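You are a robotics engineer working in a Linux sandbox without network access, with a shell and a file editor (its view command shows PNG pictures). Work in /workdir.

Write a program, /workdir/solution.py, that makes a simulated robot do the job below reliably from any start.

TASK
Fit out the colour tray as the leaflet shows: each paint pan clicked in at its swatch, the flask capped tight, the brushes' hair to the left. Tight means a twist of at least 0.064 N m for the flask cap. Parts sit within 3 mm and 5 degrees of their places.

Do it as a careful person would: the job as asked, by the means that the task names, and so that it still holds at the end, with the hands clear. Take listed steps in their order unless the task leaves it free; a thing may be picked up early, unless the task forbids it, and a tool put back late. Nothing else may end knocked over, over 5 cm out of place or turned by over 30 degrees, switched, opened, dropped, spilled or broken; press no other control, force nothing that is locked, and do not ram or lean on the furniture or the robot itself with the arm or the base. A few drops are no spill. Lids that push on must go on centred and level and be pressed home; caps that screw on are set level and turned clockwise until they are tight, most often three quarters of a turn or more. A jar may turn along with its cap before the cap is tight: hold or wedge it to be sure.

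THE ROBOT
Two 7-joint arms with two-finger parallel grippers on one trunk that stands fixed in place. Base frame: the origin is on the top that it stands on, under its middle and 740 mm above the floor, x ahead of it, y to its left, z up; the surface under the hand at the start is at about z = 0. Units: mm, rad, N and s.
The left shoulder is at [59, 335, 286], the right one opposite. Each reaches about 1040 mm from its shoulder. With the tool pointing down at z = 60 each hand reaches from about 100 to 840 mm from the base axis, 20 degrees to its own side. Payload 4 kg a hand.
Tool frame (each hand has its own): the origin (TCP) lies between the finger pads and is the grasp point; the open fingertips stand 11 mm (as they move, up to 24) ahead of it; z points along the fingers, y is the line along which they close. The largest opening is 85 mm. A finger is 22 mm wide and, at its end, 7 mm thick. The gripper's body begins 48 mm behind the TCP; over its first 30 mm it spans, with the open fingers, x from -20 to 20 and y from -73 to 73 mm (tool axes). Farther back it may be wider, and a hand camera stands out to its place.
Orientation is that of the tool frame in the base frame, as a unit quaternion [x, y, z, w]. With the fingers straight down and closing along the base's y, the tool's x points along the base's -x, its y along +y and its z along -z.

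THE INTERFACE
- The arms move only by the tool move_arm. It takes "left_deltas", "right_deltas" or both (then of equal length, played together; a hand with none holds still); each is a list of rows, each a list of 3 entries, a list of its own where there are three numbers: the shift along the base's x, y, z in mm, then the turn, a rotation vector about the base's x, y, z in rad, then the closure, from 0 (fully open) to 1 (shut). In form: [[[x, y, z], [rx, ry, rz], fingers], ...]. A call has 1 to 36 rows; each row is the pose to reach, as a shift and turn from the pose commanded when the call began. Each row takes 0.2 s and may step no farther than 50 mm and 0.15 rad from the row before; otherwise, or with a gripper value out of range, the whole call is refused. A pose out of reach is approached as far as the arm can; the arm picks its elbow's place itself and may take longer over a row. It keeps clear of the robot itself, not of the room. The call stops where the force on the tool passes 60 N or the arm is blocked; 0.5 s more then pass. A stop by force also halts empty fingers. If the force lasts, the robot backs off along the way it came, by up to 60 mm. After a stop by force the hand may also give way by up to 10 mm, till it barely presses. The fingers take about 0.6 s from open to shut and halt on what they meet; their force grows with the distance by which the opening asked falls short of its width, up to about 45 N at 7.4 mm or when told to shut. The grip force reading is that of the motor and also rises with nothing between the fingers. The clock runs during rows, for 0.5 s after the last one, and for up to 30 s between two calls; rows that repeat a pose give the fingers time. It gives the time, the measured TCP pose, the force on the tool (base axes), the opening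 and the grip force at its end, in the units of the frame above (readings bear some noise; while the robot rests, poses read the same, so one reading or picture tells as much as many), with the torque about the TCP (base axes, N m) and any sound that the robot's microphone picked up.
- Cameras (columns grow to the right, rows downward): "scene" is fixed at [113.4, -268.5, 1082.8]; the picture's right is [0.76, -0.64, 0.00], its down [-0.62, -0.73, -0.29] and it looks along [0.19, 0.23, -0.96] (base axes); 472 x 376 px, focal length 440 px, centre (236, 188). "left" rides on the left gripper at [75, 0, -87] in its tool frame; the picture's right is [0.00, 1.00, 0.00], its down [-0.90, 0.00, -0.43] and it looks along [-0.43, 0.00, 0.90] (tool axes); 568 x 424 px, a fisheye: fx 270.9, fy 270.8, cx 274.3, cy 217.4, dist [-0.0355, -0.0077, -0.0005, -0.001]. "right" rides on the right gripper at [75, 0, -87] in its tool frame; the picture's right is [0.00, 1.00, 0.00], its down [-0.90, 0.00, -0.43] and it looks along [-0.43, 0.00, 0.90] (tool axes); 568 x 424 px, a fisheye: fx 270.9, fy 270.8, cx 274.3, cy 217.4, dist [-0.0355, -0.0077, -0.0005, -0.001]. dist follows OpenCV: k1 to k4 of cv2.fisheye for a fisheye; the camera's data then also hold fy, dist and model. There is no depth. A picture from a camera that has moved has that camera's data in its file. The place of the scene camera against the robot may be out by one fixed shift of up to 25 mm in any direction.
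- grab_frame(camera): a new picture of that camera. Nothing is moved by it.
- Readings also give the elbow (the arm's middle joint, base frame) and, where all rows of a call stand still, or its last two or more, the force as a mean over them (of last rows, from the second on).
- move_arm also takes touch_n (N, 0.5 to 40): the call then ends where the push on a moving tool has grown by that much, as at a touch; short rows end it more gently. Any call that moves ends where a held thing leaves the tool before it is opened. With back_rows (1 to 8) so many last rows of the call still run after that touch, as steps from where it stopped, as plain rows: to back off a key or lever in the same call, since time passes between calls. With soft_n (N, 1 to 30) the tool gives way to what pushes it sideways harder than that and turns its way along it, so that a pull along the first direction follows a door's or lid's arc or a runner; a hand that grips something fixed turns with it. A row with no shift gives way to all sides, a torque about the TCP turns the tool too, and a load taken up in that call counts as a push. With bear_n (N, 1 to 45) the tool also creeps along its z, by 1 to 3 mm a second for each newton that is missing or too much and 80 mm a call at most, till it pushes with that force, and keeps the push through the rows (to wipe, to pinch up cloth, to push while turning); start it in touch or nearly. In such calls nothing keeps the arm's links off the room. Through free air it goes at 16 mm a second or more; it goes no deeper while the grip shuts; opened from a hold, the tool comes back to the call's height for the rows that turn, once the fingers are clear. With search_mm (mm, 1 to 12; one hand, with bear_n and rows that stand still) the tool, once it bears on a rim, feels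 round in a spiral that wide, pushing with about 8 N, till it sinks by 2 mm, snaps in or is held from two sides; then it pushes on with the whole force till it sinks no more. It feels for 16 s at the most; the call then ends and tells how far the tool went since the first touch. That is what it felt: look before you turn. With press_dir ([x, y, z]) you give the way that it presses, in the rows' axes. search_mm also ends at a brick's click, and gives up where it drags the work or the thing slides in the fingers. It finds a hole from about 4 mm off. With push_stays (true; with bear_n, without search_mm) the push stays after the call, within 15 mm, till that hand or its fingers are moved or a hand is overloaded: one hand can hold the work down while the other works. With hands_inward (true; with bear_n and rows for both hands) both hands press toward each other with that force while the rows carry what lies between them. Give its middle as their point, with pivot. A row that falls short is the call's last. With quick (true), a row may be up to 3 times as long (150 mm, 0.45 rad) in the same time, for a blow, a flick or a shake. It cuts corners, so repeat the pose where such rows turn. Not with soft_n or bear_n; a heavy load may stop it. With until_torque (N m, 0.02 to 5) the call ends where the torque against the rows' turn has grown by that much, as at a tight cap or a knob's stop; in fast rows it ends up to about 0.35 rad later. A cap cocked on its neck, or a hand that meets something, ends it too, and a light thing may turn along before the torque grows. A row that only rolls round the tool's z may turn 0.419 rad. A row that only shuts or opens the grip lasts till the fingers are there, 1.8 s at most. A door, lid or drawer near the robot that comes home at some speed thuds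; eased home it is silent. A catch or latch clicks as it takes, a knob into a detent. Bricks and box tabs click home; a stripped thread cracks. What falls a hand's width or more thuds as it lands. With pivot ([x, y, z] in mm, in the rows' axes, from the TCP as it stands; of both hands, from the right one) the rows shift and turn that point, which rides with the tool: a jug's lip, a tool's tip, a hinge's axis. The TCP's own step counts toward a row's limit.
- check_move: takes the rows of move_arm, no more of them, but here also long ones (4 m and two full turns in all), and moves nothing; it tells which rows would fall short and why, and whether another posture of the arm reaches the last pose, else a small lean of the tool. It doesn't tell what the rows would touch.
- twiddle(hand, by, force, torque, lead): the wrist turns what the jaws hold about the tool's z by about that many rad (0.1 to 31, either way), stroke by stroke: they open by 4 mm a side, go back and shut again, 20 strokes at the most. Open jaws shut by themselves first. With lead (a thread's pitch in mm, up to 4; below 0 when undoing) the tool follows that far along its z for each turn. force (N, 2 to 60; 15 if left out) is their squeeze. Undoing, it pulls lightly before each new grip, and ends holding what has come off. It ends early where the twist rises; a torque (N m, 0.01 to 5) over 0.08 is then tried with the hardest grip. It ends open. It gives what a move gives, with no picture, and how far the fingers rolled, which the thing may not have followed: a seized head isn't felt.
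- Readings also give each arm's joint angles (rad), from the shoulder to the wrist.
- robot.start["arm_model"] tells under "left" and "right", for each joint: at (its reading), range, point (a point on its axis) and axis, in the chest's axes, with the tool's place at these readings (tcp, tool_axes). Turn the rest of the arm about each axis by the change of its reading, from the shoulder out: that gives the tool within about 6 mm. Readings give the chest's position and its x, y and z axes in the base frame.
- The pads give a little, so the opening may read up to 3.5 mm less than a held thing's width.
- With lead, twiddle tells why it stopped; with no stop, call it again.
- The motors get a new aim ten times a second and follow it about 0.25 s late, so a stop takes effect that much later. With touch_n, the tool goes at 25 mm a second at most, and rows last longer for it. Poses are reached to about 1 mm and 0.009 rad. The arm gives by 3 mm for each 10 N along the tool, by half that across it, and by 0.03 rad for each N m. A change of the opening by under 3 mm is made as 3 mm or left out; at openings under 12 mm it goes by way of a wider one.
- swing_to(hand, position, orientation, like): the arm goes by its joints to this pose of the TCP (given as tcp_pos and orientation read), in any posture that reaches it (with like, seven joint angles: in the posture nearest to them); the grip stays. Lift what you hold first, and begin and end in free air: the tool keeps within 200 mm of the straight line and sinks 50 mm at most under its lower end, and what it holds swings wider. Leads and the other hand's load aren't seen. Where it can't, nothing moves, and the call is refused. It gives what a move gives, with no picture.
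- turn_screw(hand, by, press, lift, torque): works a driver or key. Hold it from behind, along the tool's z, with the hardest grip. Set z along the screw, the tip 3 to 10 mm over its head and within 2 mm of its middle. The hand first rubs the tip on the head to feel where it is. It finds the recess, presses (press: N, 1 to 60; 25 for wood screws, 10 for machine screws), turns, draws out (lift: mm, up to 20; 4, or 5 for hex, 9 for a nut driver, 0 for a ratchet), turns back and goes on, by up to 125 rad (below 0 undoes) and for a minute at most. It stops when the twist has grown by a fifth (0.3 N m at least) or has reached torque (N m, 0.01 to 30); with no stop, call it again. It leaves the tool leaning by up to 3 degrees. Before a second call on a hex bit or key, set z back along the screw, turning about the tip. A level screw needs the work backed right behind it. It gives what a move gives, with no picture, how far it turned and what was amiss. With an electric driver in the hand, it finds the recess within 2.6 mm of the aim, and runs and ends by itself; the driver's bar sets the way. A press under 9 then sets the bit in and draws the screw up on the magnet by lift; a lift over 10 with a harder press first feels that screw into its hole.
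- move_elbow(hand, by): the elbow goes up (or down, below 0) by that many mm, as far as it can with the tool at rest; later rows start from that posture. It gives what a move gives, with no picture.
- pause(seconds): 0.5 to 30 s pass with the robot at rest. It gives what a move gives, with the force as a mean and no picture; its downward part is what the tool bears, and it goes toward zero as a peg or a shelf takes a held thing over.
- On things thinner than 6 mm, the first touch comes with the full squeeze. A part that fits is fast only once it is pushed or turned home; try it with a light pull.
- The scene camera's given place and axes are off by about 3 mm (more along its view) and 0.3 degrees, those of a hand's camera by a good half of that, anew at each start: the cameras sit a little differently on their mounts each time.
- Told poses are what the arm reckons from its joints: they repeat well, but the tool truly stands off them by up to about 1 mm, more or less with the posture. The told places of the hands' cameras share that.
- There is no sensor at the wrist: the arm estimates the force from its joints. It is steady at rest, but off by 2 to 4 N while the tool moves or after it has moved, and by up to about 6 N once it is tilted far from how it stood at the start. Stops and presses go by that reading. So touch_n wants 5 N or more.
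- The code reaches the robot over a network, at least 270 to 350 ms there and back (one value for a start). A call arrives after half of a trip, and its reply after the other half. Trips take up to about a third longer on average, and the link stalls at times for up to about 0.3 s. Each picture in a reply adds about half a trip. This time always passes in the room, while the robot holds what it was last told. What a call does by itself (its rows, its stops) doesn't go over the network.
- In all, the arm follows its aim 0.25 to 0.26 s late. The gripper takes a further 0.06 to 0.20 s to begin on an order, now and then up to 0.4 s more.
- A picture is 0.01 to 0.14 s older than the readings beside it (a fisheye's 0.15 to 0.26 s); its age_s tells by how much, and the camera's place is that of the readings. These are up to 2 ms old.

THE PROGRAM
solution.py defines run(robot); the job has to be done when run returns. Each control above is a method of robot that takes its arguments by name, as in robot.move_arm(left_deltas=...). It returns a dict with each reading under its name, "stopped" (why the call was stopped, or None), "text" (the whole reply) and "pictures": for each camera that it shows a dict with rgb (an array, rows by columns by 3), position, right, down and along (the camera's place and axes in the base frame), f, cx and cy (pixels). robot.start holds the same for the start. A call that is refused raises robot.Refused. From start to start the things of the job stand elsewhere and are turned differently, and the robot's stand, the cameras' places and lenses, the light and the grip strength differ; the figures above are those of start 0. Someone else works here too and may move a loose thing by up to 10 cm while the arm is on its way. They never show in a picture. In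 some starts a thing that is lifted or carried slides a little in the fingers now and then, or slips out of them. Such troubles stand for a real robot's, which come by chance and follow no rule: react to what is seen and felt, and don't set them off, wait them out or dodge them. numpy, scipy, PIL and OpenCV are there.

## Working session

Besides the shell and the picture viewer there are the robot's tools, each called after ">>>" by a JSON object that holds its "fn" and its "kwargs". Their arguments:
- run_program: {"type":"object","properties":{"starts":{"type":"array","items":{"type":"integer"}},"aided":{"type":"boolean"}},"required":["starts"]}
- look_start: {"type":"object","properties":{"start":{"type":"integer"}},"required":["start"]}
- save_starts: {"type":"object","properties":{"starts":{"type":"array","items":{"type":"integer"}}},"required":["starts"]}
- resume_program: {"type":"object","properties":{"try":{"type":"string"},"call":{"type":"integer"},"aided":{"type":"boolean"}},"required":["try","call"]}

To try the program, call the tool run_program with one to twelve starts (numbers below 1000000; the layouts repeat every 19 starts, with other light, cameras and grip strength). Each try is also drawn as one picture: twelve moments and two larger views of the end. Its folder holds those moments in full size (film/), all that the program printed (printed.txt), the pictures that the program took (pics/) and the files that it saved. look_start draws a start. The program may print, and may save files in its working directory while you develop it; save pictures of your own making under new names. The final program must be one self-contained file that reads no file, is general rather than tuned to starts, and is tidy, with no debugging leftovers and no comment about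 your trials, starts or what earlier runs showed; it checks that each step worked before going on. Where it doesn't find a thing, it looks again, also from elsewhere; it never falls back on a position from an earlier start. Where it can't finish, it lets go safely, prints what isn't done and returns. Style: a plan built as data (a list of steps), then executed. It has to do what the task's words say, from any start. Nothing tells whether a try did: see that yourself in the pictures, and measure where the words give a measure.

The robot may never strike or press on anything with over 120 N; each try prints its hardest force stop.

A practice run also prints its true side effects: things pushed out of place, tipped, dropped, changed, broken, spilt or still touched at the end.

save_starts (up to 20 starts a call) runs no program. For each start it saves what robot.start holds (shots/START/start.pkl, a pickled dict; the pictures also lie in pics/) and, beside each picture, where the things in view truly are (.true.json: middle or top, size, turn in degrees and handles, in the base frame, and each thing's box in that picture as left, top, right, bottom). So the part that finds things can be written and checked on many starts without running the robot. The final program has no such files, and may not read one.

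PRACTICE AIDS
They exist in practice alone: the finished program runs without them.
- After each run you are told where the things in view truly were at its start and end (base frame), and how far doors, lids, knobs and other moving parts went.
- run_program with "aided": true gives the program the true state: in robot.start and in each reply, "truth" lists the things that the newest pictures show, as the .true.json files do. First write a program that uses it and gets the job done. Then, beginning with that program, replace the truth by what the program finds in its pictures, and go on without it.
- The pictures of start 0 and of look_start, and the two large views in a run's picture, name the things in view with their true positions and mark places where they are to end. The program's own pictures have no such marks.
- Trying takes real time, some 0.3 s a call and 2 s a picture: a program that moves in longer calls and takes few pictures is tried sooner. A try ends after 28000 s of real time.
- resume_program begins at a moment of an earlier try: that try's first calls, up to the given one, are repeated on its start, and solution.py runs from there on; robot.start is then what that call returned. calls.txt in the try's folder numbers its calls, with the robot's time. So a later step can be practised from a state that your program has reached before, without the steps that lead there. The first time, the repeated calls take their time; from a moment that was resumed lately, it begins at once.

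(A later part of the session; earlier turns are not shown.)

```bash
cd /workdir && cat src/d_find.py
```

```text
# ---------------------------------------------------------------- finding things

def tray_pattern(step, filled):
    """The tray's light and dark areas as a square picture, with the even part taken out."""
    ticks = np.arange(-200, 201, step)
    x, y = np.meshgrid(ticks, ticks)

    def box(middle, size):
        return (np.abs(x - middle[0]) < size[0] / 2) & (np.abs(y - middle[1]) < size[-1] / 2)

    pattern = 2.0 * box((0, 0), (306, 184)) - box((0, 0), TRAY)
    for well, kind in WELLS.items():
        pattern[box(well, kind.well)] = 0.3 if well in filled else -0.6
    for rail in RAILS:
        pattern[box((rail, -64), (9, 50))] = -0.6
    pattern = cv2.GaussianBlur(pattern.astype(np.float32), (0, 0), 0.8)
    return pattern - cv2.GaussianBlur(pattern, (0, 0), 20 / step)


def refit_tray(view, pose, filled):
    """The tray near a known pose, or None."""
    fit = fit_edges(view, tray_edges(filled), pose, np.array([6, 6, 2.0]), SLIDE_AND_RISE)
    return fit if fit.share > 0.5 and fit.seen > 0.2 else None


def find_tray(view, filled):
    """The tray anywhere in the picture, or None."""
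    step = 4
    image, valid, points = view.from_above(view.place + 110 * view.axes[2], 440, PLATE, step)
    level = np.log(image.min(2) + 30)
    spread = [cv2.GaussianBlur(a.astype(np.float32), (0, 0), 20 / step) for a in (level * valid, valid)]
    relief = (np.clip(level - spread[0] / (spread[1] + 1e-6), -0.3, 0.3) * valid).astype(np.float32)
    pattern, peaks = tray_pattern(step, filled), []
    for degrees in range(0, 360, 3):
        spin = cv2.getRotationMatrix2D(((len(pattern) - 1) / 2,) * 2, -degrees, 1)
        scores = cv2.filter2D(relief, -1, cv2.warpAffine(pattern, spin, pattern.shape), borderType=cv2.BORDER_CONSTANT)
        _, score, _, (column, row) = cv2.minMaxLoc(scores)
        peaks.append((score, *points[row, column, :2], degrees * DEG))
    fits = [refit_tray(view, Pose.flat(x, y, 0, yaw), filled) for _, x, y, yaw in sorted(peaks)[-4:]]
    return max(filter(None, fits), key=lambda fit: fit.share, default=None)


def calibrate(views, fits):
    """The camera's mount and the tray's pose that explain several pictures of the tray together."""
    def misses(guess):
        tray, found = Pose.flat(guess[6], guess[7], 0, guess[8] / 1000), []
        for view, fit in zip(views, fits):
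            view.set_mount(guess[:6])
            points, pixels, normals = fit.matches
            found.append(((view.pixels(tray.at(points)) - pixels) * normals).sum(1))
        return np.concatenate(found)

    guess = np.array([0] * 6 + [*fits[0].pose.place[:2], 1000 * fits[0].pose.yaw], float)
    for _ in range(2):
        now = misses(guess)
        slopes = np.stack([(misses(guess + 0.01 * e) - now) / 0.01 for e in np.eye(9)], 1)
        guess = guess + robust_step(slopes, -now, [1, 1, 1, 0.3, 0.3, 0.3, 0, 0, 0])
    return guess[:6], Pose.flat(guess[6], guess[7], 0, guess[8] / 1000)


@dataclass(eq=False)
class Sighting:
    kind: Kind
    pose: Pose
    tint: np.ndarray     # its colour, as tint_of gives it
    share: float         # of its edges that were found
    distance: float      # from the camera
    score: float = 0.9   # how well its outline stood out
    votes: list = field(default_factory=list)    # the share in each picture that should show it

    @property
    def support(self):
        return np.count_nonzero(self.votes)

    @property
    def quality(self):
        agreement = (self.support + 0.5) / (len(self.votes) + 1)
        return self.score * agreement + 0.3 * sum(self.votes) / max(self.support, 1)

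    @property
    def doubtful(self):
        return self.quality < 0.72 or (self.support < 2 and self.distance > 330)

    def overlaps(self, other):
        return apart(self.pose.place, other.pose.place) < 0.4 * (min(self.kind.size) + min(other.kind.size))

    def repeats(self, other):
        return self.kind is other.kind and apart(self.pose.place, other.pose.place) < 5

    def put_to_vote(self, view):
        again = sight(view, self.kind, self.pose)
        if again and apart(again.pose.place, self.pose.place) < 3.5:
            self.votes.append(again.share)
        elif view.covers(self.pose.at(self.kind.edges[:, :3])):
            self.votes.append(0.0)


def hsv(colour):
    return cv2.cvtColor(np.float32([[colour]]), cv2.COLOR_RGB2HSV)[0, 0]


def tint_of(hue, saturation, brightness):
    """A colour as a point, so that like colours lie close together."""
    return saturation * unit(hue * DEG) + 0.5 * math.log(brightness + 0.01) * UP


def tint_at(view, kind, pose):
    """The colour of what lies at this pose, or None if it doesn't look like a thing of this kind on the table."""
    face, around = view.colours(pose.at(kind.face)), view.colours(pose.at(kind.halo))
    if len(face) < 30 or len(around) < 10:
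        return None
    colour, table = np.median(face, 0), np.median(around, 0)
    if kind is BRUSH:
        table = view.grey
    elif np.mean(np.linalg.norm(around - table, axis=1) < 0.25 * np.linalg.norm(table)) < 0.4:
        return None
    hue, saturation, brightness = hsv(colour / (table + 1))
    mottle = np.linalg.norm(face - colour, axis=1).mean() / (np.linalg.norm(colour) + 20)
    if (hsv(table / view.grey)[1] > 0.2 or saturation > kind.saturation or mottle > kind.mottle
            or not kind.brightness[0] < brightness < kind.brightness[1]):
        return None
    if kind.warm is not None:
        warm = view.colours(pose.at(kind.warm))
        warm_hue, warm_saturation, _ = hsv(np.median(warm, 0) / (table + 1)) if len(warm) else (0, 0, 0)
        if not 12 < warm_hue < 55 or warm_saturation < kind.warmth:
            return None
    return tint_of(hue, saturation, brightness)


def sight(view, kind, pose, reach=(3, 3, 6), score=0.9):
    """A thing of this kind lying near this pose, or None."""
    freedoms = SLIDE[:2] if kind.round else SLIDE
    fit = fit_edges(view, kind.edges, pose, np.array(reach[:len(freedoms)], float), freedoms)
    tint = tint_at(view, kind, fit.pose) if fit.share > 0.3 and fit.seen > 0.8 else None
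    if tint is None:
        return None
    return Sighting(kind, fit.pose, tint, fit.share, np.linalg.norm(view.place - fit.pose.place), score)


def find_parts(view, kinds, skip):
    """All things of these kinds whose outlines show in the picture, but for those at places to skip."""
    step, level, margin, bins = 1.7, 11, 45, 18
    image, valid, points = view.from_above(view.place + 90 * view.axes[2], 400, level, step)
    gx, gy = (cv2.Sobel(image, cv2.CV_32F, *order) / 8 for order in ((1, 0), (0, 1)))
    xx, yy, xy = (np.einsum('ijk,ijk->ij', a, b) for a, b in ((gx, gx), (gy, gy), (gx, gy)))
    scale = 100 * valid / (xx + yy + 5.0 ** 2)
    edgeness = [np.pad((((xx - yy) * math.cos(a) + 2 * xy * math.sin(a)) * scale).astype(np.int16), margin)
                for a in np.linspace(0, 2 * math.pi, bins, endpoint=False)]
    found, n = [], len(valid)
    for kind in kinds:
        zoom = (view.place[2] - level) / (view.place[2] - kind.height)
        ring = outline(0, kind.size, spacing=kind.radius / 4)
        yaws = [0] if kind.round else np.linspace(0, 2 * math.pi / kind.symmetry,
                                                  int(2 * kind.radius / kind.symmetry), endpoint=False)
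        scores = np.zeros((len(yaws), n, n), np.int16)
        for score, yaw in zip(scores, yaws):
            cells = np.rint(about_z(yaw).apply(ring[:, :3]) * min(zoom, 1.3) / step).astype(int) + margin
            ways = np.rint((np.arctan2(ring[:, 4], ring[:, 3]) + yaw) / math.pi * bins).astype(int) % bins
            for (column, row, _), way in zip(cells, ways):
                score += edgeness[way][row:row + n, column:column + n]
        best = scores.max(0)
        peaks = (best > 55 * len(ring)) & (best >= cv2.dilate(best, np.ones((13, 13))))
        for row, column in np.argwhere(peaks):
            x, y, _ = view.place + (points[row, column] - view.place) / zoom
            pose = Pose.flat(x, y, 0, yaws[scores[:, row, column].argmax()])
            if not skip(pose.place) and tint_at(view, kind, pose) is not None:
                found.append(sight(view, kind, pose, score=best[row, column] / 100 / len(ring)))
    return list(filter(None, found))


def find_brushes(view):
    """Red and blue handles of a brush's length that have hair at one end."""
    step = 1.5
    image, valid, points = view.from_above(view.place + 90 * view.axes[2], 400, 16, step)
    hue, saturation, _ = cv2.split(cv2.cvtColor(image / view.grey, cv2.COLOR_RGB2HSV))
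    found = []
    for wanted, tolerance in ((0, 11), (218, 20)):
        mask = valid & (np.abs(wrap(hue - wanted, 360)) < tolerance) & (saturation > 0.4)
        mask = cv2.morphologyEx(mask.astype(np.uint8), cv2.MORPH_CLOSE, np.ones((3, 3)))
        for contour in cv2.findContours(mask, cv2.RETR_EXTERNAL, cv2.CHAIN_APPROX_NONE)[0]:
            thickness, length = step * np.sort(cv2.minAreaRect(contour)[1])
            if 80 < length < 120 and thickness < 16:
                rim = points[contour[:, 0, 1], contour[:, 0, 0]]
                axis = np.linalg.svd(rim - rim.mean(0), full_matrices=False)[2][0]
                poses = [Pose.flat(*(rim.mean(0) - 24 * way)[:2], 11.5, heading(way)) for way in (axis, -axis)]
                both = filter(None, (sight(view, BRUSH, pose, (3, 3, 1)) for pose in poses))
                found.append(max(both, key=lambda one: one.share, default=None))
    return list(filter(None, found))
```

```bash
cd /workdir && cat src/e_arm.py src/f_bench.py
```

```text
# ---------------------------------------------------------------- the arms

DOWN = Rot.from_quat([0, 1, 0, 0])
UPPER_ARM, FOREARM, HAND = 420.8, 314.3, 309.5    # the last from the wrist to the TCP
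LEAST_SPAN, MOST_SPAN = 252.0, 690.0              # from the shoulder to the wrist
OPEN = 85.0


class Mishap(Exception):
    """Something didn't go as it should; the message tells what."""


def tool_turn(yaw, lean):
    """Fingers down, closing across the yaw and leaning about that line (below 0: toward the camera)."""
    return about_z(yaw) * DOWN * Rot.from_rotvec([0, lean, 0])


def yaw_and_lean(turn):
    yaw = heading(turn.apply([0, 1.0, 0])) - math.pi / 2
    return yaw, math.asin(-turn.apply(UP) @ unit(yaw))


def fingertips(opening):
    """How far the fingertips stand ahead of the TCP."""
    return math.sqrt(57 ** 2 - (opening / 2 - 6) ** 2) - 33.1


def hand_balls(opening):
    """The fingers, knuckles, camera and wrist as rows of middle and radius, in the tool's axes."""
    tip, inner = fingertips(opening), opening / 2
    finger = [(x, inner + 3.5, tip - 3.5, 3.5) for x in (-7.5, 0, 7.5)]
    finger += [(x, inner + 6, tip - 18, 6) for x in (-5, 5)]
    finger += [(0, inner + 13, tip - 40, 13), (0, inner / 2 + 32, -58, 20)]
    body = [(75, 0, -100, 28), (45, 0, -120, 28), (0, 0, -100, 42)] + [(0, 0, z, 48) for z in (-160, -230, -HAND)]
    return np.array([(x, side * y, z, r) for x, y, z, r in finger for side in (-1, 1)] + body, float)


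def steps_along(path):
    """Poses along a path (a function of 0 to 1), no farther apart than a row may step."""
    count = 1
    while True:
        poses = [path(k / count) for k in range(count + 1)]
        excess = max(max(np.linalg.norm(a.place - b.place) / 48, (a.turn * b.turn.inv()).magnitude() / 0.145)
                     for a, b in zip(poses, poses[1:]))
        if excess <= 1:
            return poses[1:]
        count = math.ceil(count * excess)


def line(start, goal):
    spin = (goal.turn * start.turn.inv()).as_rotvec()
    return steps_along(lambda t: start.moved(t * (goal.place - start.place), t * spin))


def raised(pose, height):
    return pose.moved(max(0.0, height - pose.place[2]) * UP)


class Arm:
    def __init__(self, robot, side):
        self.robot, self.side = robot, side
        self.outward = 1 if side == 'left' else -1
        self.shoulder = np.array([60.0, 330.0 * self.outward, 286.0])
        self.reply = robot.start
        self.opening = OPEN          # as last asked for
        self.mount = np.zeros(6)     # how the camera sits against its told place

    def reading(self, name):
        return np.array(self.reply[f'{self.side}_{name}'], float)

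    @property
    def pose(self):
        return Pose(self.reading('tcp_pos'), Rot.from_quat(self.reading('orientation')))

    @property
    def width(self):
        return float(self.reading('gripper_width'))

    def look(self):
        return View(self.robot.grab_frame(camera=self.side)['pictures'][self.side], self.width, self.mount)

    def station(self, bearing, radius, height, roll, lean):
        """A pose given in degrees and mm about the shoulder, mirrored for the two arms."""
        bearing = -self.outward * bearing * DEG
        return Pose(self.shoulder * [1, 1, 0] + radius * unit(bearing) + height * UP,
                    tool_turn(bearing + self.outward * roll * DEG, lean * DEG))

    def wrist(self, pose):
        return pose.at([0, 0, -HAND]) - self.shoulder

    def polar(self, pose, roll_near=math.pi):
        """The wrist's radius, bearing and height from the shoulder, the tool's roll from that bearing, its lean."""
        wrist, (yaw, lean) = self.wrist(pose), yaw_and_lean(pose.turn)
        bearing = heading(wrist)
        return np.array([math.hypot(*wrist[:2]), bearing, wrist[2], roll_near + wrap(yaw - bearing - roll_near), lean])

    def from_polar(self, polar):
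        radius, bearing, height, roll, lean = polar
        radius = max(radius, math.sqrt(max(0.0, (LEAST_SPAN - 3) ** 2 - height ** 2)))
        turn = tool_turn(bearing + roll, lean)
        return Pose(self.shoulder + radius * unit(bearing) + height * UP + turn.apply(HAND * UP), turn)

    def reaches(self, pose):
        """The last joint can't roll the camera through the side that faces the shoulder."""
        _, bearing, _, roll, _ = self.polar(pose)
        span = np.linalg.norm(self.wrist(pose))
        return LEAST_SPAN < span < MOST_SPAN and abs(roll - math.pi) < 163 * DEG and abs(bearing) < 160 * DEG

    def forearm_balls(self, pose):
        """The forearm with the elbow up, thicker toward the elbow, whose place is less sure."""
        wrist = self.wrist(pose)
        span = np.linalg.norm(wrist)
        rise = math.asin(wrist[2] / span) + math.acos((UPPER_ARM ** 2 + span ** 2 - FOREARM ** 2) / (2 * UPPER_ARM * span))
        elbow = UPPER_ARM * (math.cos(rise) * unit(heading(wrist)) + math.sin(rise) * UP)
        return np.array([(*(self.shoulder + wrist + t * (elbow - wrist)), 48 + 25 * t) for t in (0.25, 0.5, 0.75, 1)])

    def route(self, start, goal, height):
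        """Straight up to the height, round the shoulder, and straight down."""
        rolled = math.pi - self.outward * self.reading('joint angles')[6]
        near = rolled if apart(start.place, self.pose.place) < 1 else math.pi
        first, last = raised(start, height), raised(goal, height)
        a, b = self.polar(first, near), self.polar(last)
        rise = line(start, first) + [first] if first.place[2] > start.place[2] + 5 else []
        fall = [last] + line(last, goal) if last.place[2] > goal.place[2] + 5 else []
        return rise + steps_along(lambda t: self.from_polar(a + t * (b - a)) if t else first if rise else start) + fall

    def rows(self, poses, openings):
        here = self.pose
        return [[list(pose.place - here.place), list((pose.turn * here.turn.inv()).as_rotvec()), 1 - opening / OPEN]
                for pose, opening in zip(poses, openings)]

    def can_follow(self, poses):
        poses = poses[::-1][::math.ceil(len(poses) / 36)][::-1]
        reply = self.robot.check_move(**{f'{self.side}_deltas': self.rows(poses, itertools.repeat(self.opening))})
        return 'fall short' not in reply['text']

    def move(self, poses, opening=None, **options):
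        """Runs through the poses; returns why it was stopped, or None."""
        self.opening = self.opening if opening is None else opening
        for first in range(0, len(poses), 36):
            rows = self.rows(poses[first:first + 36], itertools.repeat(self.opening))
            self.reply = self.robot.move_arm(**{f'{self.side}_deltas': rows}, **options)
            if self.reply['stopped']:
                break
        return self.reply['stopped']

    def feel_along(self, *poses, force):
        """Goes slowly from pose to pose, and stops at a touch."""
        return self.move([row for leg in itertools.pairwise([self.pose, *poses]) for row in line(*leg)], touch_n=force)

    def rise(self, by):
        self.move(line(self.pose, self.pose.moved(by * UP)))

    def heard_click(self):
        return 'snap' in self.reply['text'] or 'click' in self.reply['text']

    def grip(self, opening):
        self.move([self.pose], opening)

    def travel(self, goal, height, opening=None):
        self.mind_elbow()
        stopped = self.move(self.route(self.pose, goal, height) + [goal], opening)
        if stopped or np.linalg.norm(self.pose.place - goal.place) > 6:
            raise Mishap(f'the {self.side} hand did not arrive: {stopped or "out of reach"}')

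    def mind_elbow(self):
        """Brings the elbow back up if it has drifted to one side."""
        aside = (self.reading('elbow') - self.shoulder) @ unit(heading(self.wrist(self.pose)) + math.pi / 2)
        if not -230 < aside * self.outward < 120:
            self.reply = self.robot.move_elbow(hand=self.side, by=150)


# ---------------------------------------------------------------- what is known of the table

@dataclass
class Block:
    """An upright box or cylinder that the hands keep clear of."""
    pose: Pose
    size: tuple
    height: float

    def gaps(self, balls):
        points = self.pose.inverse().at(balls[:, :3])
        across = np.hypot(points[:, :1], points[:, 1:2]) if len(self.size) == 1 else np.abs(points[:, :2])
        beyond = np.column_stack([across, np.abs(points[:, 2] - self.height / 2)]) - np.append(self.size, self.height) / 2
        return np.linalg.norm(np.maximum(beyond, 0), axis=1) + np.minimum(beyond.max(1), 0) - balls[:, 3]


def least_gaps(blocks, balls):
    return np.min([block.gaps(balls) for block in blocks], axis=0)


def with_radius(points, radius):
    return np.column_stack([points, np.broadcast_to(radius, len(points))])


ROBOT = [Block(Pose.flat(0, 0, 0, 0), (104,), 110), Block(Pose.flat(0, 0, 0, 0), (28,), 1100),
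         Block(Pose.flat(0, 0, 90, 0), (150, 56), 22),
         Block(Pose.flat(60, 330, 0, 0), (100,), 340), Block(Pose.flat(60, -330, 0, 0), (100,), 340)]


def parked(outward):
    """The room that an arm takes up while it waits."""
    return [Block(Pose.flat(360, 330 * outward, 220, 0), (200,), 400), Block(Pose.flat(200, 330 * outward, 330, 0), (300, 150), 400)]


class Bench:
    def __init__(self):
        self.tray, self.plan, self.sightings, self.views = None, [], [], []
        self.corners = np.zeros((0, 2), np.float32)    # of the work area, which spans all things of the job

    @property
    def filled(self):
        return [step.well for step in self.plan if step.done]

    def home(self, step):
        return self.tray * Pose.flat(*step.well, step.level, 0)

    def follow_tray(self, view):
        """Updates the tray's pose from a picture; tells whether it was seen."""
        fit = refit_tray(view, self.tray, self.filled) if self.tray else None
        if fit is None or fit.share < 0.75:
            fits = filter(None, (fit, find_tray(view, self.filled)))
            fit = max(fits, key=lambda fit: fit.share, default=None)
        if fit is None or fit.share < 0.6:
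            return False
        self.tray = Pose.flat(*fit.pose.place[:2], 0, fit.pose.yaw)
        return True

    def read_swatches(self, views):
        """The paints in the order of the pans' wells."""
        palette, costs = np.array([tint_of(*colour) for colour in PAINTS.values()]), 0.05 * (1 - np.eye(12))
        for cost, swatch in zip(costs, SWATCHES):
            points = self.tray.at(patch(PLATE, (14, 4), swatch))
            colours = [np.median(view.colours(points), 0) / view.grey for view in views if view.covers(points)]
            if colours:
                cost += ((palette - tint_of(*hsv(np.median(colours, 0)))) ** 2).sum(1)
        return [list(PAINTS)[k] for k in linear_sum_assignment(costs)[1]]

    def off_limits(self, place):
        on_tray = (np.abs(self.tray.inverse().at(place)[:2]) < np.array(TRAY) / 2).all()
        return on_tray or not -100 < place[0] < 680

    def take_in(self, views):
        """Adds the loose things that these pictures show, and lets the pictures vote on all known ones."""
        kinds = {step.kind for step in self.plan if not step.done}
        found = [one for view in views for one in find_parts(view, kinds - {BRUSH}, self.off_limits)]
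        found += [one for view in views for one in find_brushes(view) if not self.off_limits(one.pose.place)]
        for one in sorted(found, key=lambda one: one.distance):
            twin = next((other for other in self.sightings if one.repeats(other)), None)
            if twin:
                twin.score = max(twin.score, one.score)
            else:
                self.sightings.append(one)
        for one, view in itertools.product(self.sightings, views):
            one.put_to_vote(view)
        self.views += views
        points = [self.tray.at(outline(0, TRAY, spacing=99)[:, :3])]
        points += [one.pose.at(one.kind.halo) for one in self.things().values() if not one.doubtful]
        self.corners = cv2.convexHull(np.vstack([self.corners, np.vstack(points)[:, :2]]).astype(np.float32))[:, 0]

    def forget(self, thing):
        self.sightings = [one for one in self.sightings if not one.overlaps(thing)]

    def spots(self):
        """The sightings in groups that lie at one place, so that only one of each group can be true."""
        groups = []
        for one in sorted(self.sightings, key=lambda one: -one.quality):
            group = next((group for group in groups if one.overlaps(group[0])), None)
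            if group:
                group.append(one)
            elif one.quality > 0.4:
                groups.append([one])
        return groups

    def things(self):
        """For the steps still to do, the sightings that suit them best, all taken together."""
        steps, spots = [step for step in self.plan if not step.done], self.spots()
        choices = [[max(spot, key=step.likeness) for spot in spots] for step in steps]
        worth = np.full((len(steps), len(spots) + len(steps)), 0.5)
        for row, step, choice in zip(worth, steps, choices):
            row[:len(spots)] = [step.likeness(one) for one in choice]
        return {steps[i]: choices[i][j] for i, j in zip(*linear_sum_assignment(-worth)) if j < len(spots)}

    def tray_blocks(self):
        blocks = [Block(self.tray, TRAY, PLATE)]
        blocks += [Block(self.tray * Pose.flat(x, -64, 0, 0), (8, 50), RAIL_TOP) for x in RAILS]
        return blocks + [Block(self.home(step), step.kind.size, step.kind.top) for step in self.plan if step.done]

    def blocks(self, but=None):
        loose = [spot[0] for spot in self.spots() if spot[0].quality > 0.55 and not (but and spot[0].overlaps(but))]
        return self.tray_blocks() + [Block(one.pose, one.kind.size, one.kind.top) for one in loose]

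    def outside(self, points):
        """How far each point lies outside the work area, where leaflets and walls may stand."""
        return np.array([-cv2.pointPolygonTest(self.corners, (float(x), float(y)), True) for x, y in points[:, :2]])

    def awkwardness(self, arm, pose, opening, blocks):
        """How ill a tool pose suits the arm and the room round it; infinite where it can't be taken."""
        if not arm.reaches(pose):
            return math.inf
        hand = hand_balls(opening)
        hand[:, :3] = pose.at(hand[:, :3])
        to_robot = least_gaps(ROBOT + parked(-arm.outward), np.vstack([hand, arm.forearm_balls(pose)])).min()
        if to_robot < 0:
            return math.inf
        near = [block for block in blocks if apart(block.pose.place, pose.place) < 160 + max(block.size) / 2]
        to_things = least_gaps(near, hand).min() if near else 99
        overhang = (self.outside(hand) + hand[:, 3] - 0.3 * hand[:, 2]).max()
        return (0.1 * max(0, 30 - to_robot) + 0.4 * max(0, 4 - to_things) + 3 * max(0, -to_things)
                + 0.04 * max(0, overhang) + 0.02 * max(0, np.linalg.norm(arm.wrist(pose)) - 560))
```

```bash
cd /workdir && cat src/g_job.py
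```

```text
# ---------------------------------------------------------------- seating a held part

TIGHT = 0.064    # N m


def lower_in(arm, goal, short, force):
    """Lines up over the goal and goes down to that much short of it; tells how far above it the tool stays."""
    arm.feel_along(goal.moved(10 * UP), goal.moved(short * UP), force=force)
    return arm.pose.place[2] - goal.place[2]


def feel_round(arm, goal, force):
    arm.move([arm.pose] * 3, bear_n=force, search_mm=3.5)
    return arm.pose.place[2] - goal.place[2]


def let_go(arm):
    arm.grip(min(OPEN, arm.width + 11))
    arm.rise(35)


def lay_in(arm, goal):
    """For a part that drops into its well or notch."""
    if lower_in(arm, goal, -2, 7) > 2.5 and feel_round(arm, goal, 10) > 2.5:
        return False
    let_go(arm)
    return True


def click_in(arm, goal):
    lower_in(arm, goal, PLATE - FLOOR + 1.5, 8)
    above = feel_round(arm, goal, 20)
    if not arm.heard_click() and above > 1.0:
        return False
    let_go(arm)
    return True


def twist_held(arm):
    """Turns the cap on a little with a firm grip, and measures the twist as the torque that goes on opening."""
    opening, slack = arm.opening, arm.reading('moment')[2]
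    arm.grip(CAP.size[0] - 8)
    for _ in range(4):
        arm.move([arm.pose.moved(spin=-0.1 * UP)] * 2)
        if arm.reading('moment')[2] - slack > 2.5 * TIGHT:
            break
    loaded = arm.reading('moment')[2]
    arm.grip(opening)
    return loaded - arm.reading('moment')[2]


def screw_on(arm, goal):
    if lower_in(arm, goal, 0, 6) > 6.5 and feel_round(arm, goal, 8) > 6.5:
        return False
    for _ in range(4):
        arm.reply = arm.robot.twiddle(hand=arm.side, by=14, force=25, torque=2 * TIGHT, lead=2.5)
        arm.opening = arm.width
        if arm.reply['stopped'] and twist_held(arm) > 1.5 * TIGHT:
            arm.rise(35)
            return True
    raise Mishap('the cap does not come tight')


# ---------------------------------------------------------------- the plan

@dataclass(eq=False)
class Step:
    name: str
    kind: Kind
    well: tuple          # where on the tray it belongs
    level: float         # the height of its foot there
    seat: object         # the function that seats it
    colour: tuple = None
    done: bool = False

    def likeness(self, sighting):
        if sighting.kind is not self.kind:
            return 0.0
        off = np.linalg.norm(sighting.tint - tint_of(*self.colour)) if self.colour else 0.0
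        return sighting.quality - 4 * off ** 2


def make_plan(paints):
    """The leaflet's steps, in its order."""
    return [*(Step(f'{paint} pan', PAN, well, FLOOR, click_in, PAINTS[paint]) for paint, well in zip(paints, PAN_WELLS)),
            Step('eraser', ERASER, (62, 2), FLOOR, lay_in),
            Step('mixing tile', TILE, (94, -60), FLOOR, lay_in),
            Step('back cup', CUP, (122, 60), FLOOR, lay_in),
            Step('front cup', CUP, (122, 2), FLOOR, lay_in),
            Step('flask', FLASK, (62, 60), FLOOR, lay_in),
            Step('flask cap', CAP, (62, 60), FLOOR + FLASK.height, screw_on),
            Step('red brush', BRUSH, (-54, -50), NOTCH, lay_in, (4, 0.62, 1.35)),
            Step('blue brush', BRUSH, (-54, -78), NOTCH, lay_in, (219, 0.58, 1.25))]


# Bearing toward the middle, radius, height, roll and lean of the poses from which a hand looks the table over.
LOOKOUTS = [(-10, 240, 240, 35, 0), (-10, 240, 240, 70, -10), (40, 300, 190, 70, 25), (50, 300, 190, 105, 0),
            (10, 300, 240, 180, 10)]
MORE_LOOKOUTS = [(5, 390, 240, 35, 5), (10, 250, 190, 35, 25), (70, 260, 190, 35, 25), (40, 420, 240, 35, 0),
                 (80, 240, 200, 105, 0), (0, 330, 200, 270, 10), (0, 240, 200, 90, -15), (20, 400, 220, 150, 10)]
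TRAVEL = 110.0    # an empty hand's height on its way
DETOUR = 14.0     # the cost of setting a part down on the way, on the scale of Bench.awkwardness


# ---------------------------------------------------------------- doing it

@dataclass(eq=False)
class Hold:
    """A way to grip a part: the tool's pose in the part's axes, and the width that the fingers meet."""
    tool: Pose
    width: float
    lean: float
    final: bool      # whether the part can be seated when held like this

    @property
    def opening(self):
        return self.width + 16


@functools.cache
def holds(kind):
    found = []
    for lean in np.radians([0] if kind is BRUSH else [0, -8, -16, -23, -30, -36, -42]):
        for quarters in np.arange(0, 4, 0.25 if kind.round else 1):
            width = kind.size[0 if kind.round or quarters % 2 else 1]
            turn = tool_turn(quarters * math.pi / 2, lean)
            tips = max(kind.tips, 1.5 + 11 * math.sin(-lean)) if lean else kind.tips
            if width < 65:
                tool = Pose(tips * UP - fingertips(width) * turn.apply(UP), turn)
                found.append(Hold(tool, width, lean, lean == 0 and width == kind.size[-1]))
    return found


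class Job:
    def __init__(self, robot):
        self.arms = [Arm(robot, 'right'), Arm(robot, 'left')]
        self.arm = self.arms[0]      # the one at work; the other one is parked
        self.bench = Bench()
        self.hold = None             # how it holds a part, if it does
        self.held = None             # that part's pose in the tool's axes

    def park(self):
        arm = self.arm
        roll = np.clip(math.degrees(arm.polar(arm.pose)[3]), 25, 335)
        arm.travel(arm.station(0, 300, 240, arm.outward * roll, 0), TRAVEL + 40)

    def switch_to(self, arm):
        if arm is not self.arm:
            self.park()
            self.arm = arm

    def look_from(self, arm, lookout):
        self.switch_to(arm)
        arm.travel(arm.station(*lookout), TRAVEL + 40, OPEN)
        return arm.look()

    def survey(self):
        """Looks the table over with both hands, sets their cameras right by the tray, and makes the plan."""
        bench, everything = self.bench, []
        for arm in self.arms:
            views, seen = [], []
            for lookout in LOOKOUTS + MORE_LOOKOUTS:
                views.append(self.look_from(arm, lookout))
                if lookout[0] > 0 and bench.follow_tray(views[-1]):
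                    fits = [(view, refit_tray(view, bench.tray, ())) for view in views]
                    seen = [(view, fit) for view, fit in fits if fit and fit.share > 0.75]
                if len(views) >= len(LOOKOUTS) and len(seen) >= 2:
                    break
            if seen:
                arm.mount, bench.tray = calibrate(*zip(*seen))
            for view in views:
                view.set_mount(arm.mount)
            everything += views
        if bench.tray is None:
            raise Mishap('the tray was not found')
        bench.plan = make_plan(bench.read_swatches(everything))
        bench.take_in(everything)

    def locate(self, step):
        """The step's part; if it is missing or in doubt, the hands look for it from elsewhere."""
        untried = list(itertools.product(self.arms, MORE_LOOKOUTS + LOOKOUTS))
        while True:
            thing = self.bench.things().get(step)
            if thing and not (thing.doubtful and untried):
                return thing
            if not untried:
                raise Mishap('it was not found')
            if thing:
                untried.sort(key=lambda way: apart(way[0].station(*way[1]).at([75, 0, 220]), thing.pose.place))
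            else:
                untried.sort(key=lambda way: way[0] is not self.arm)
            self.bench.take_in([self.look_from(*untried.pop(0))])

    def ways_home(self, arm, step, blocks):
        """The final holds that the arm can take at the step's well, each with its cost."""
        home, ways = self.bench.home(step), []
        for hold in filter(lambda hold: hold.final, holds(step.kind)):
            tool = home * hold.tool
            cost = self.bench.awkwardness(arm, tool, hold.width + 11, blocks)
            if cost < math.inf:
                ways.append((cost + 0.02 * apart(tool.at([75, 0, 0]), self.bench.tray.place), hold))
        return ways

    def best_way_home(self, arm, step, ways, hold, start):
        """Of those ways, the best for a part that is held like this and comes from that tool pose."""
        roll, options = arm.polar(start)[3], [(math.inf, None)]
        for cost, way in ways if hold.final else ():
            if step.kind is not BRUSH or way is hold:
                options.append((cost + 0.3 * abs(arm.polar(self.bench.home(step) * way.tool)[3] - roll), way))
        return min(options, key=lambda option: option[0])

    def ways_to_take(self, step, pose, blocks, candidates):
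        """Rows of cost, arm and hold for taking a part at this pose, and whether it can then go straight home."""
        for arm in self.arms:
            ways, roll = self.ways_home(arm, step, blocks), arm.polar(arm.pose)[3]
            for hold in candidates:
                tool = pose * hold.tool
                cost = self.bench.awkwardness(arm, tool, hold.opening, blocks)
                if cost < math.inf:
                    onward, _ = self.best_way_home(arm, step, ways, hold, tool)
                    cost += 0.3 * abs(arm.polar(tool)[3] - roll) + 2 * (arm is not self.arm) - 4 * hold.lean
                    yield cost + min(onward, DETOUR), arm, hold, onward < DETOUR

    def choose(self, step, thing, failed):
        """The hold for taking the part, with the right arm at work, and whether it can go straight home."""
        options = self.ways_to_take(step, thing.pose, self.bench.blocks(but=thing), holds(step.kind))
        for _, arm, hold, direct in sorted(options, key=lambda way: way[0] + 5 * failed.count(way[1:3]))[:12]:
            self.switch_to(arm)
            if arm.can_follow(arm.route(arm.pose, thing.pose * hold.tool, TRAVEL)):
                return hold, direct
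        raise Mishap('no hand can take it')

    def pick(self, step, thing, hold):
        arm, kind, bench = self.arm, step.kind, self.bench
        blocks, tool = bench.blocks(but=thing), thing.pose * hold.tool
        clear = max(thing.pose.place[2] + kind.top + 18, self.tallest([tool], 60, blocks) + 8)
        arm.travel(tool.moved((clear - thing.pose.place[2] - kind.tips) * UP), TRAVEL, hold.opening)
        view = arm.look()
        seen = sight(view, kind, thing.pose, (7, 7, 10))
        bench.forget(thing)
        if seen is None or seen.share < 0.5:
            raise Mishap('it is not where it was seen')
        seen.votes = [seen.share] * 2
        bench.sightings.append(seen)
        bench.views.append(view)
        if step.colour and bench.things().get(step) is not seen:
            raise Mishap('from near, this is another one')
        bench.forget(seen)
        tool = seen.pose * hold.tool
        arm.feel_along(tool.moved(min(kind.top - kind.tips + 6, 30) * UP), tool, force=12)
        if arm.pose.place[2] > tool.place[2] + 2.5:
            raise Mishap('the fingers met something on the way down')
        arm.grip(max(0.0, hold.width - 8))
        if not -4 < arm.width - hold.width < 1.5:
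            raise Mishap('the fingers did not close on it')
        landed = seen.pose.inverse() * arm.pose
        across = hold.tool.turn.apply([0, 1.0, 0])
        self.hold, self.held = hold, Pose(landed.place - (landed.place @ across) * across, hold.tool.turn).inverse()

    @staticmethod
    def tallest(poses, radius, blocks):
        """The top of the tallest block within the radius of these poses, as seen from above."""
        places = np.array([pose.place for pose in poses])
        tops = [block.pose.place[2] + block.height for block in blocks
                if block.gaps(with_radius(places * [1, 1, 0] + block.pose.place[2] * UP, radius)).min() < 0]
        return max(tops, default=0.0)

    def carry(self, step, goal, level):
        """Carries the part, clear of what is on the way, till it hangs over the goal with its foot at that level."""
        arm, tool = self.arm, goal * self.held.inverse()
        hang = tool.place[2] - goal.place[2]
        route = arm.route(arm.pose, tool, TRAVEL)
        height = self.tallest(route, step.kind.radius + 50 - 120 * self.hold.lean, self.bench.blocks()) + 12
        arm.travel(raised(tool, level + hang), max(height, level) + hang)
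        if arm.width < self.hold.width - 5:
            raise Mishap('it slipped out of the fingers')

    def check_held(self, view, step):
        """Follows the part if it has slid in the fingers."""
        tool = self.arm.pose
        view.gap = 1.03 * self.hold.width + 1
        freedoms = np.hstack([tool.turn.apply(np.eye(3)[:2]), np.zeros((2, 3))])
        fit = fit_edges(view, step.kind.edges, tool * self.held, np.array([5, 1.5]), freedoms)
        if fit.share > 0.5:
            self.held = tool.inverse() * fit.pose

    def bring_home(self, step):
        arm, bench = self.arm, self.bench
        for _ in range(4):
            _, way = self.best_way_home(arm, step, self.ways_home(arm, step, bench.blocks()), self.hold, arm.pose)
            if way is None:
                raise Mishap('this hand cannot bring it to its place')
            relabel = Pose(np.zeros(3), self.hold.tool.turn * way.tool.turn.inv())
            self.hold, self.held, home = way, self.held * relabel, bench.home(step)
            self.carry(step, home, max(block.pose.place[2] + block.height for block in bench.tray_blocks()) + 5)
            view = arm.look()
            if not bench.follow_tray(view):
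                raise Mishap('the tray is not where it was seen')
            self.check_held(view, step)
            now = bench.home(step)
            if apart(home.place, now.place) > 10 or abs(wrap(home.yaw - now.yaw)) > 5 * DEG:
                continue
            if step.seat(arm, now * self.held.inverse()):
                self.hold, step.done = None, True
                return
            arm.rise(15)
        raise Mishap('it does not go in')

    def free_spots(self, step, blocks):
        """Places on the bare table, well within reach of an arm that can seat the part, the handiest first."""
        bench, kind = self.bench, step.kind
        takers = [arm for arm in self.arms if self.ways_home(arm, step, blocks)] or self.arms
        spots = np.array([(x, y, 5) for x in range(140, 560, 20) for y in range(-440, 441, 20)], float)
        room = least_gaps(blocks + ROBOT, with_radius(spots, kind.radius))
        stretch = np.min([np.maximum(0, np.abs(np.hypot(*(spots - arm.shoulder).T[:2]) - 430) - 155) + 8 * (arm is not self.arm)
                          for arm in takers], axis=0)
        costs = (0.3 * np.maximum(0, 35 - room) + 0.2 * np.maximum(0, bench.outside(spots) + kind.radius)
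                 + 0.3 * stretch + 0.003 * np.linalg.norm(spots - self.arm.pose.place, axis=1))
        found = []
        for k in np.argsort(costs):
            if room[k] > 8 and len(found) < 12 and all(apart(spots[k], other) > 45 for _, other in found):
                area = spots[k] * [1, 1, 0] + patch(0, (2 * kind.radius + 20,) * 2)
                found.append((costs[k] + 4 * (not any(view.shows_table(area) for view in bench.views)), spots[k]))
        return [spot for _, spot in sorted(found, key=lambda row: row[0])]

    def resting_poses(self, step):
        """Poses at which the held part can be set down, first those from which it can go straight home."""
        arm, blocks, others = self.arm, self.bench.blocks(), []
        roll, final = arm.polar(arm.pose)[3], [hold for hold in holds(step.kind) if hold.final]

        def cost(goal):
            tool = goal * self.held.inverse()
            return self.bench.awkwardness(arm, tool, self.hold.opening, blocks) + 0.5 * abs(arm.polar(tool)[3] - roll)

        for spot in self.free_spots(step, blocks):
            goal = min((Pose.flat(*spot[:2], 0, yaw) for yaw in np.radians(range(0, 360, 30))), key=cost)
            if cost(goal) < 6 and any(way[0] < DETOUR and way[3] for way in self.ways_to_take(step, goal, blocks, final)):
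                yield goal
            elif cost(goal) < math.inf:
                others.append(goal)
        yield from others

    def set_down(self, step):
        arm = self.arm
        for goal in self.resting_poses(step):
            tool = goal * self.held.inverse()
            if arm.can_follow(arm.route(arm.pose, tool, TRAVEL)):
                self.carry(step, goal, 20)
                arm.feel_along(tool.moved(-3 * UP), force=6)
                let_go(arm)
                self.hold = None
                tint = tint_of(*step.colour) if step.colour else np.zeros(3)
                self.bench.sightings.append(Sighting(step.kind, goal, tint, 1.0, 0.0, votes=[1.0, 1.0]))
                return
        raise Mishap('there is no room to set it down')

    def recover(self, step):
        """Frees the hand and looks down on the place of a mishap."""
        arm = self.arm
        if self.hold and arm.width > self.hold.width - 5:
            arm.rise(15)
            self.set_down(step)
        elif arm.pose.place[2] < TRAVEL:
            arm.grip(max(arm.opening, min(OPEN, arm.width + 11)))
        self.hold = None
        arm.move(line(arm.pose, raised(arm.pose, TRAVEL)))
        arm.travel(raised(arm.pose, 210), TRAVEL, OPEN)
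        view = arm.look()
        self.bench.follow_tray(view)
        self.bench.take_in([view])

    def carry_out(self, step):
        failed = []
        for _ in range(7):
            thing, hold = self.locate(step), None
            try:
                hold, direct = self.choose(step, thing, failed)
                self.pick(step, thing, hold)
                if direct:
                    return self.bring_home(step)
                self.set_down(step)
            except Mishap as mishap:
                print(f'{step.name}: {mishap}')
                failed.append((self.arm, hold))
                self.recover(step)


def run(robot):
    job = Job(robot)
    job.survey()
    for step in job.bench.plan:
        try:
            job.carry_out(step)
        except Mishap as mishap:
            print(f'{step.name}: {mishap}')
    job.park()
    print('not done:', [step.name for step in job.bench.plan if not step.done])
```

```bash
cd /workdir; cat dev/lib.py; cat dev/t19.py; cat tools.py | head -80; ls runs; ls dev
```

```text
import sys,time,os; sys.path.insert(0,'/workdir')
from tools import *
for f in sorted(glob.glob('/workdir/src/[a-z]_*.py')): exec(compile(open(f).read(),f,'exec'))
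np.set_printoptions(precision=2,suppress=True,linewidth=200)
def survey(n):
    d=sorted(glob.glob(f'/workdir/runs/00[678]_start{n}'))[-1]
    ps=[p for p in sorted(glob.glob(d+'/pics/*.png')) if 'scene' not in p]
    vs=[View(loadpic(p),85,np.zeros(6)) for p in ps]
    for v,p in zip(vs,ps): v.path=p
    return vs
def truth(n): return json.load(open(f'/workdir/shots/{n}/pics/000_scene.true.json'))['things']
def calibrated(n):
    vs=survey(n); pl,yaw=pickle.load(open('/workdir/v/trays.pkl','rb'))[n]; out={}
    for side in ('left','right'):
        mine=[v for v in vs if side in v.path]; fs=[(v,refit_tray(v,Pose.flat(pl[0],pl[1],0,yaw),())) for v in mine]; fs=[(v,f) for v,f in fs if f and f.share>.85]
        m,tray=calibrate(*zip(*fs)); out[side]=(m,tray,0)
        for v in mine: v.set_mount(m)
    return vs,out
KINDS=[PAN,ERASER,TILE,CUP,FLASK,CAP]
KN={k.name:k for k in KINDS+[BRUSH]}
def sightings(n):
    rows,pl,yaw=pickle.load(open(f'/workdir/v/s{n}.pkl','rb'))
    return [Sighting(KN[k],Pose.flat(*p,y),t,q,d) for k,p,y,t,q,d in rows],Pose.flat(*pl,yaw)

def views_of(n):
    vs=survey(n); m=pickle.load(open('/workdir/v/mounts.pkl','rb'))[n]
    for v in vs: v.set_mount(m['left' if 'left' in v.path else 'right'])
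    pl,yaw=pickle.load(open('/workdir/v/trays.pkl','rb'))[n]
    return vs,Pose.flat(pl[0],pl[1],0,yaw)
exec(open('dev/lib.py').read())
cv2.setNumThreads(1)
class Fake:
    def __init__(s):
        s.start={}
        for side,y,q in (('left',278,0),('right',-278,0)):
            s.start.update({side+'_tcp_pos':[355,y,240],side+'_orientation':tool_turn(math.pi,0).as_quat(),side+'_joint angles':[0]*7,side+'_gripper_width':85,side+'_elbow':[200,330*np.sign(y),680]})
    def put(s,**kw):
        side=[k for k in kw if k.endswith('_deltas')][0].split('_')[0]; d,r,g=kw[side+'_deltas'][-1]; st=s.start
        st[side+'_tcp_pos']=np.array(st[side+'_tcp_pos'])+d; st[side+'_orientation']=(Rot.from_rotvec(r)*Rot.from_quat(st[side+'_orientation'])).as_quat()
        A=Arm(s,side); st[side+'_joint angles']=[0]*6+[A.outward*(math.pi-A.polar(A.pose)[3])]; st['stopped']=None; s.rows+=len(kw[side+'_deltas'])+4
        return st
    rows=0
    move_arm=put
    def check_move(s,**kw): return {'text':''}
    def move_elbow(s,**kw): return s.start
for n in map(int,sys.argv[1:]):
    vs,tray=views_of(n); F=Fake(); J=Job(F); B=J.bench; B.tray=tray; B.plan=make_plan(B.read_swatches(vs)); t0=time.process_time(); B.take_in(vs); J.arm=J.arms[1]
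    out=[]; t1=time.process_time()
    for step in B.plan:
        for k in range(4):
            th=B.things().get(step)
            if th is None: out.append(step.name+' MISSING'); break
            try: hold,direct=J.choose(step,th,[])
            except Mishap as m: out.append(f'{step.name} {m}'); break
            A=J.arm; tool=th.pose*hold.tool; aw=B.awkwardness(A,tool,hold.opening,B.blocks(but=th)); A.travel(tool,110); B.forget(th); J.hold=hold; J.held=hold.tool.inverse()
            tag='%s%s(%d,%d)%s'%(step.name[:6],'?' if th.doubtful else '',*th.pose.place[:2],A.side[0])+(' %d°'%(-hold.lean/DEG) if hold.lean else '')+(' aw%.1f'%aw if aw>1.5 else '')
            if direct:
                c,way=J.best_way_home(A,step,J.ways_home(A,step,B.blocks()),hold,A.pose); A.travel(B.home(step)*way.tool,80); step.done=True
                if aw>1.5 or c>6 or th.doubtful or k or (A.side=='right')==(step.kind is PAN): out.append(tag+(' home%.1f'%c if c>6 else ''))
                break
            J.set_down(step); out.append(tag+'->(%d,%d)'%tuple(B.sightings[-1].pose.place[:2]))
    print(n,'%.0fs+%.0fs rows %d'%(t1-t0,time.process_time()-t1,F.rows),' | '.join(out),flush=True)
import cv2, numpy as np, json, pickle, glob
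def up(p,s,out,box=None):
    im=cv2.imread(p)
    if box: im=im[box[1]:box[3],box[0]:box[2]]
    cv2.imwrite(out,cv2.resize(im,None,fx=s,fy=s,interpolation=cv2.INTER_CUBIC))
def mont(ps,cols,out,s=1.0):
    ims=[cv2.imread(p) if isinstance(p,str) else p for p in ps]
    ims=[cv2.resize(i,None,fx=s,fy=s,interpolation=cv2.INTER_CUBIC if s>1 else cv2.INTER_AREA) for i in ims]
    h=max(i.shape[0] for i in ims); w=max(i.shape[1] for i in ims)
    rows=(len(ims)+cols-1)//cols
    M=np.zeros((rows*h,cols*w,3),np.uint8)
    for k,i in enumerate(ims): M[k//cols*h:k//cols*h+i.shape[0],k%cols*w:k%cols*w+i.shape[1]]=i
    cv2.imwrite(out,M)
def loadpic(p):
    d=json.load(open(p.replace('.png','.json'))); d['rgb']=cv2.imread(p)[:,:,::-1].copy(); return d
def project(pic,P):
    R=np.array([pic['right'],pic['down'],pic['along']]); q=(np.asarray(P,float)-np.array(pic['position']))@R.T
    if 'dist' in pic:
        r=np.hypot(q[...,0],q[...,1])+1e-9; th=np.arctan2(r,q[...,2]); k=pic['dist']; t2=th*th
        td=th*(1+t2*(k[0]+t2*(k[1]+t2*(k[2]+t2*k[3]))))
        return np.stack([pic['cx']+pic['f']*td*q[...,0]/r,pic['cy']+pic['fy']*td*q[...,1]/r],-1)
    return np.stack([pic['cx']+pic['f']*q[...,0]/q[...,2],pic['cy']+pic['f']*q[...,1]/q[...,2]],-1)
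def ortho(pic,c,yaw,z,w,h,s):
    a=np.radians(yaw); X,Y=np.meshgrid((np.arange(int(w*s))+.5)/s-w/2,h/2-(np.arange(int(h*s))+.5)/s)
    P=np.stack([c[0]+X*np.cos(a)-Y*np.sin(a),c[1]+X*np.sin(a)+Y*np.cos(a),np.full_like(X,z)],-1)
    uv=project(pic,P).astype(np.float32)
    return cv2.remap(pic['rgb'],uv[...,0],uv[...,1],cv2.INTER_CUBIC)
def grid(im,w,h,s,step=10):
    im=im.copy()
    for x in range(-int(w/2//step)*step,int(w/2)+1,step):
        u=int((x+w/2)*s); ov=im.copy(); cv2.line(ov,(u,0),(u,im.shape[0]),(0,160,0),1); im=cv2.addWeighted(ov,.35,im,.65,0)
        if x%20==0: cv2.putText(im,str(x),(u-10,12),0,.4,(0,255,255),1)
    for y in range(-int(h/2//step)*step,int(h/2)+1,step):
        v=int((h/2-y)*s); ov=im.copy(); cv2.line(ov,(0,v),(im.shape[1],v),(0,160,0),1); im=cv2.addWeighted(ov,.35,im,.65,0)
        if y%20==0: cv2.putText(im,str(y),(0,v+4),0,.4,(0,255,255),1)
    return im
def ray(pic,uv):
    uv=np.asarray(uv,float); R=np.array([pic['right'],pic['down'],pic['along']])
    x=(uv[...,0]-pic['cx'])/pic['f']; y=(uv[...,1]-pic['cy'])/pic.get('fy',pic['f'])
    if 'dist' in pic:
        td=np.hypot(x,y)+1e-12; th=td.copy(); k=pic['dist']
        for _ in range(12):
            t2=th*th; th=td/(1+t2*(k[0]+t2*(k[1]+t2*(k[2]+t2*k[3]))))
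        d=np.stack([np.sin(th)*x/td,np.sin(th)*y/td,np.cos(th)],-1)
    else: d=np.stack([x,y,np.ones_like(x)],-1)
    return d@R
def hit(pic,uv,z=0):
    d=ray(pic,uv); c=np.array(pic['position']); return c+d*((z-c[2])/d[...,2])[...,None]
def tri(obs):
    A=np.zeros((3,3)); b=np.zeros(3)
    for pic,uv in obs:
        d=ray(pic,uv); d/=np.linalg.norm(d); M=np.eye(3)-np.outer(d,d); A+=M; b+=M@np.array(pic['position'])
    return np.linalg.solve(A,b)
002_start18
003_start18
004_start4
005_start12
005_start2
006_start12
006_start2
007_start0
007_start1
007_start3
007_start4
007_start5
007_start6
007_start7
007_start8
007_start9
008_start10
008_start11
008_start13
008_start14
008_start15
008_start16
008_start17
008_start18
009_start4
010_start0
011_start0
012_start1
012_start4
013_start1
013_start4
014_start4
ba.py
base0.py
base1.py
build.sh
e1.py
e2.py
e3.py
e4.py
e5.py
e6.py
lib.py
m1.py
m5.py
m6.py
m7.py
m8.py
m9.py
meas.py
meas2.py
meas3.py
quiet.py
showlog.py
t1.py
t10.py
t11.py
t12.py
t13.py
t14.py
t15.py
t16.py
t17.py
t18.py
t19.py
t2.py
t3.py
t4.py
t5.py
t6.py
t7.py
t8.py
t9.py
wrap.py
x7.py
x8.py
```

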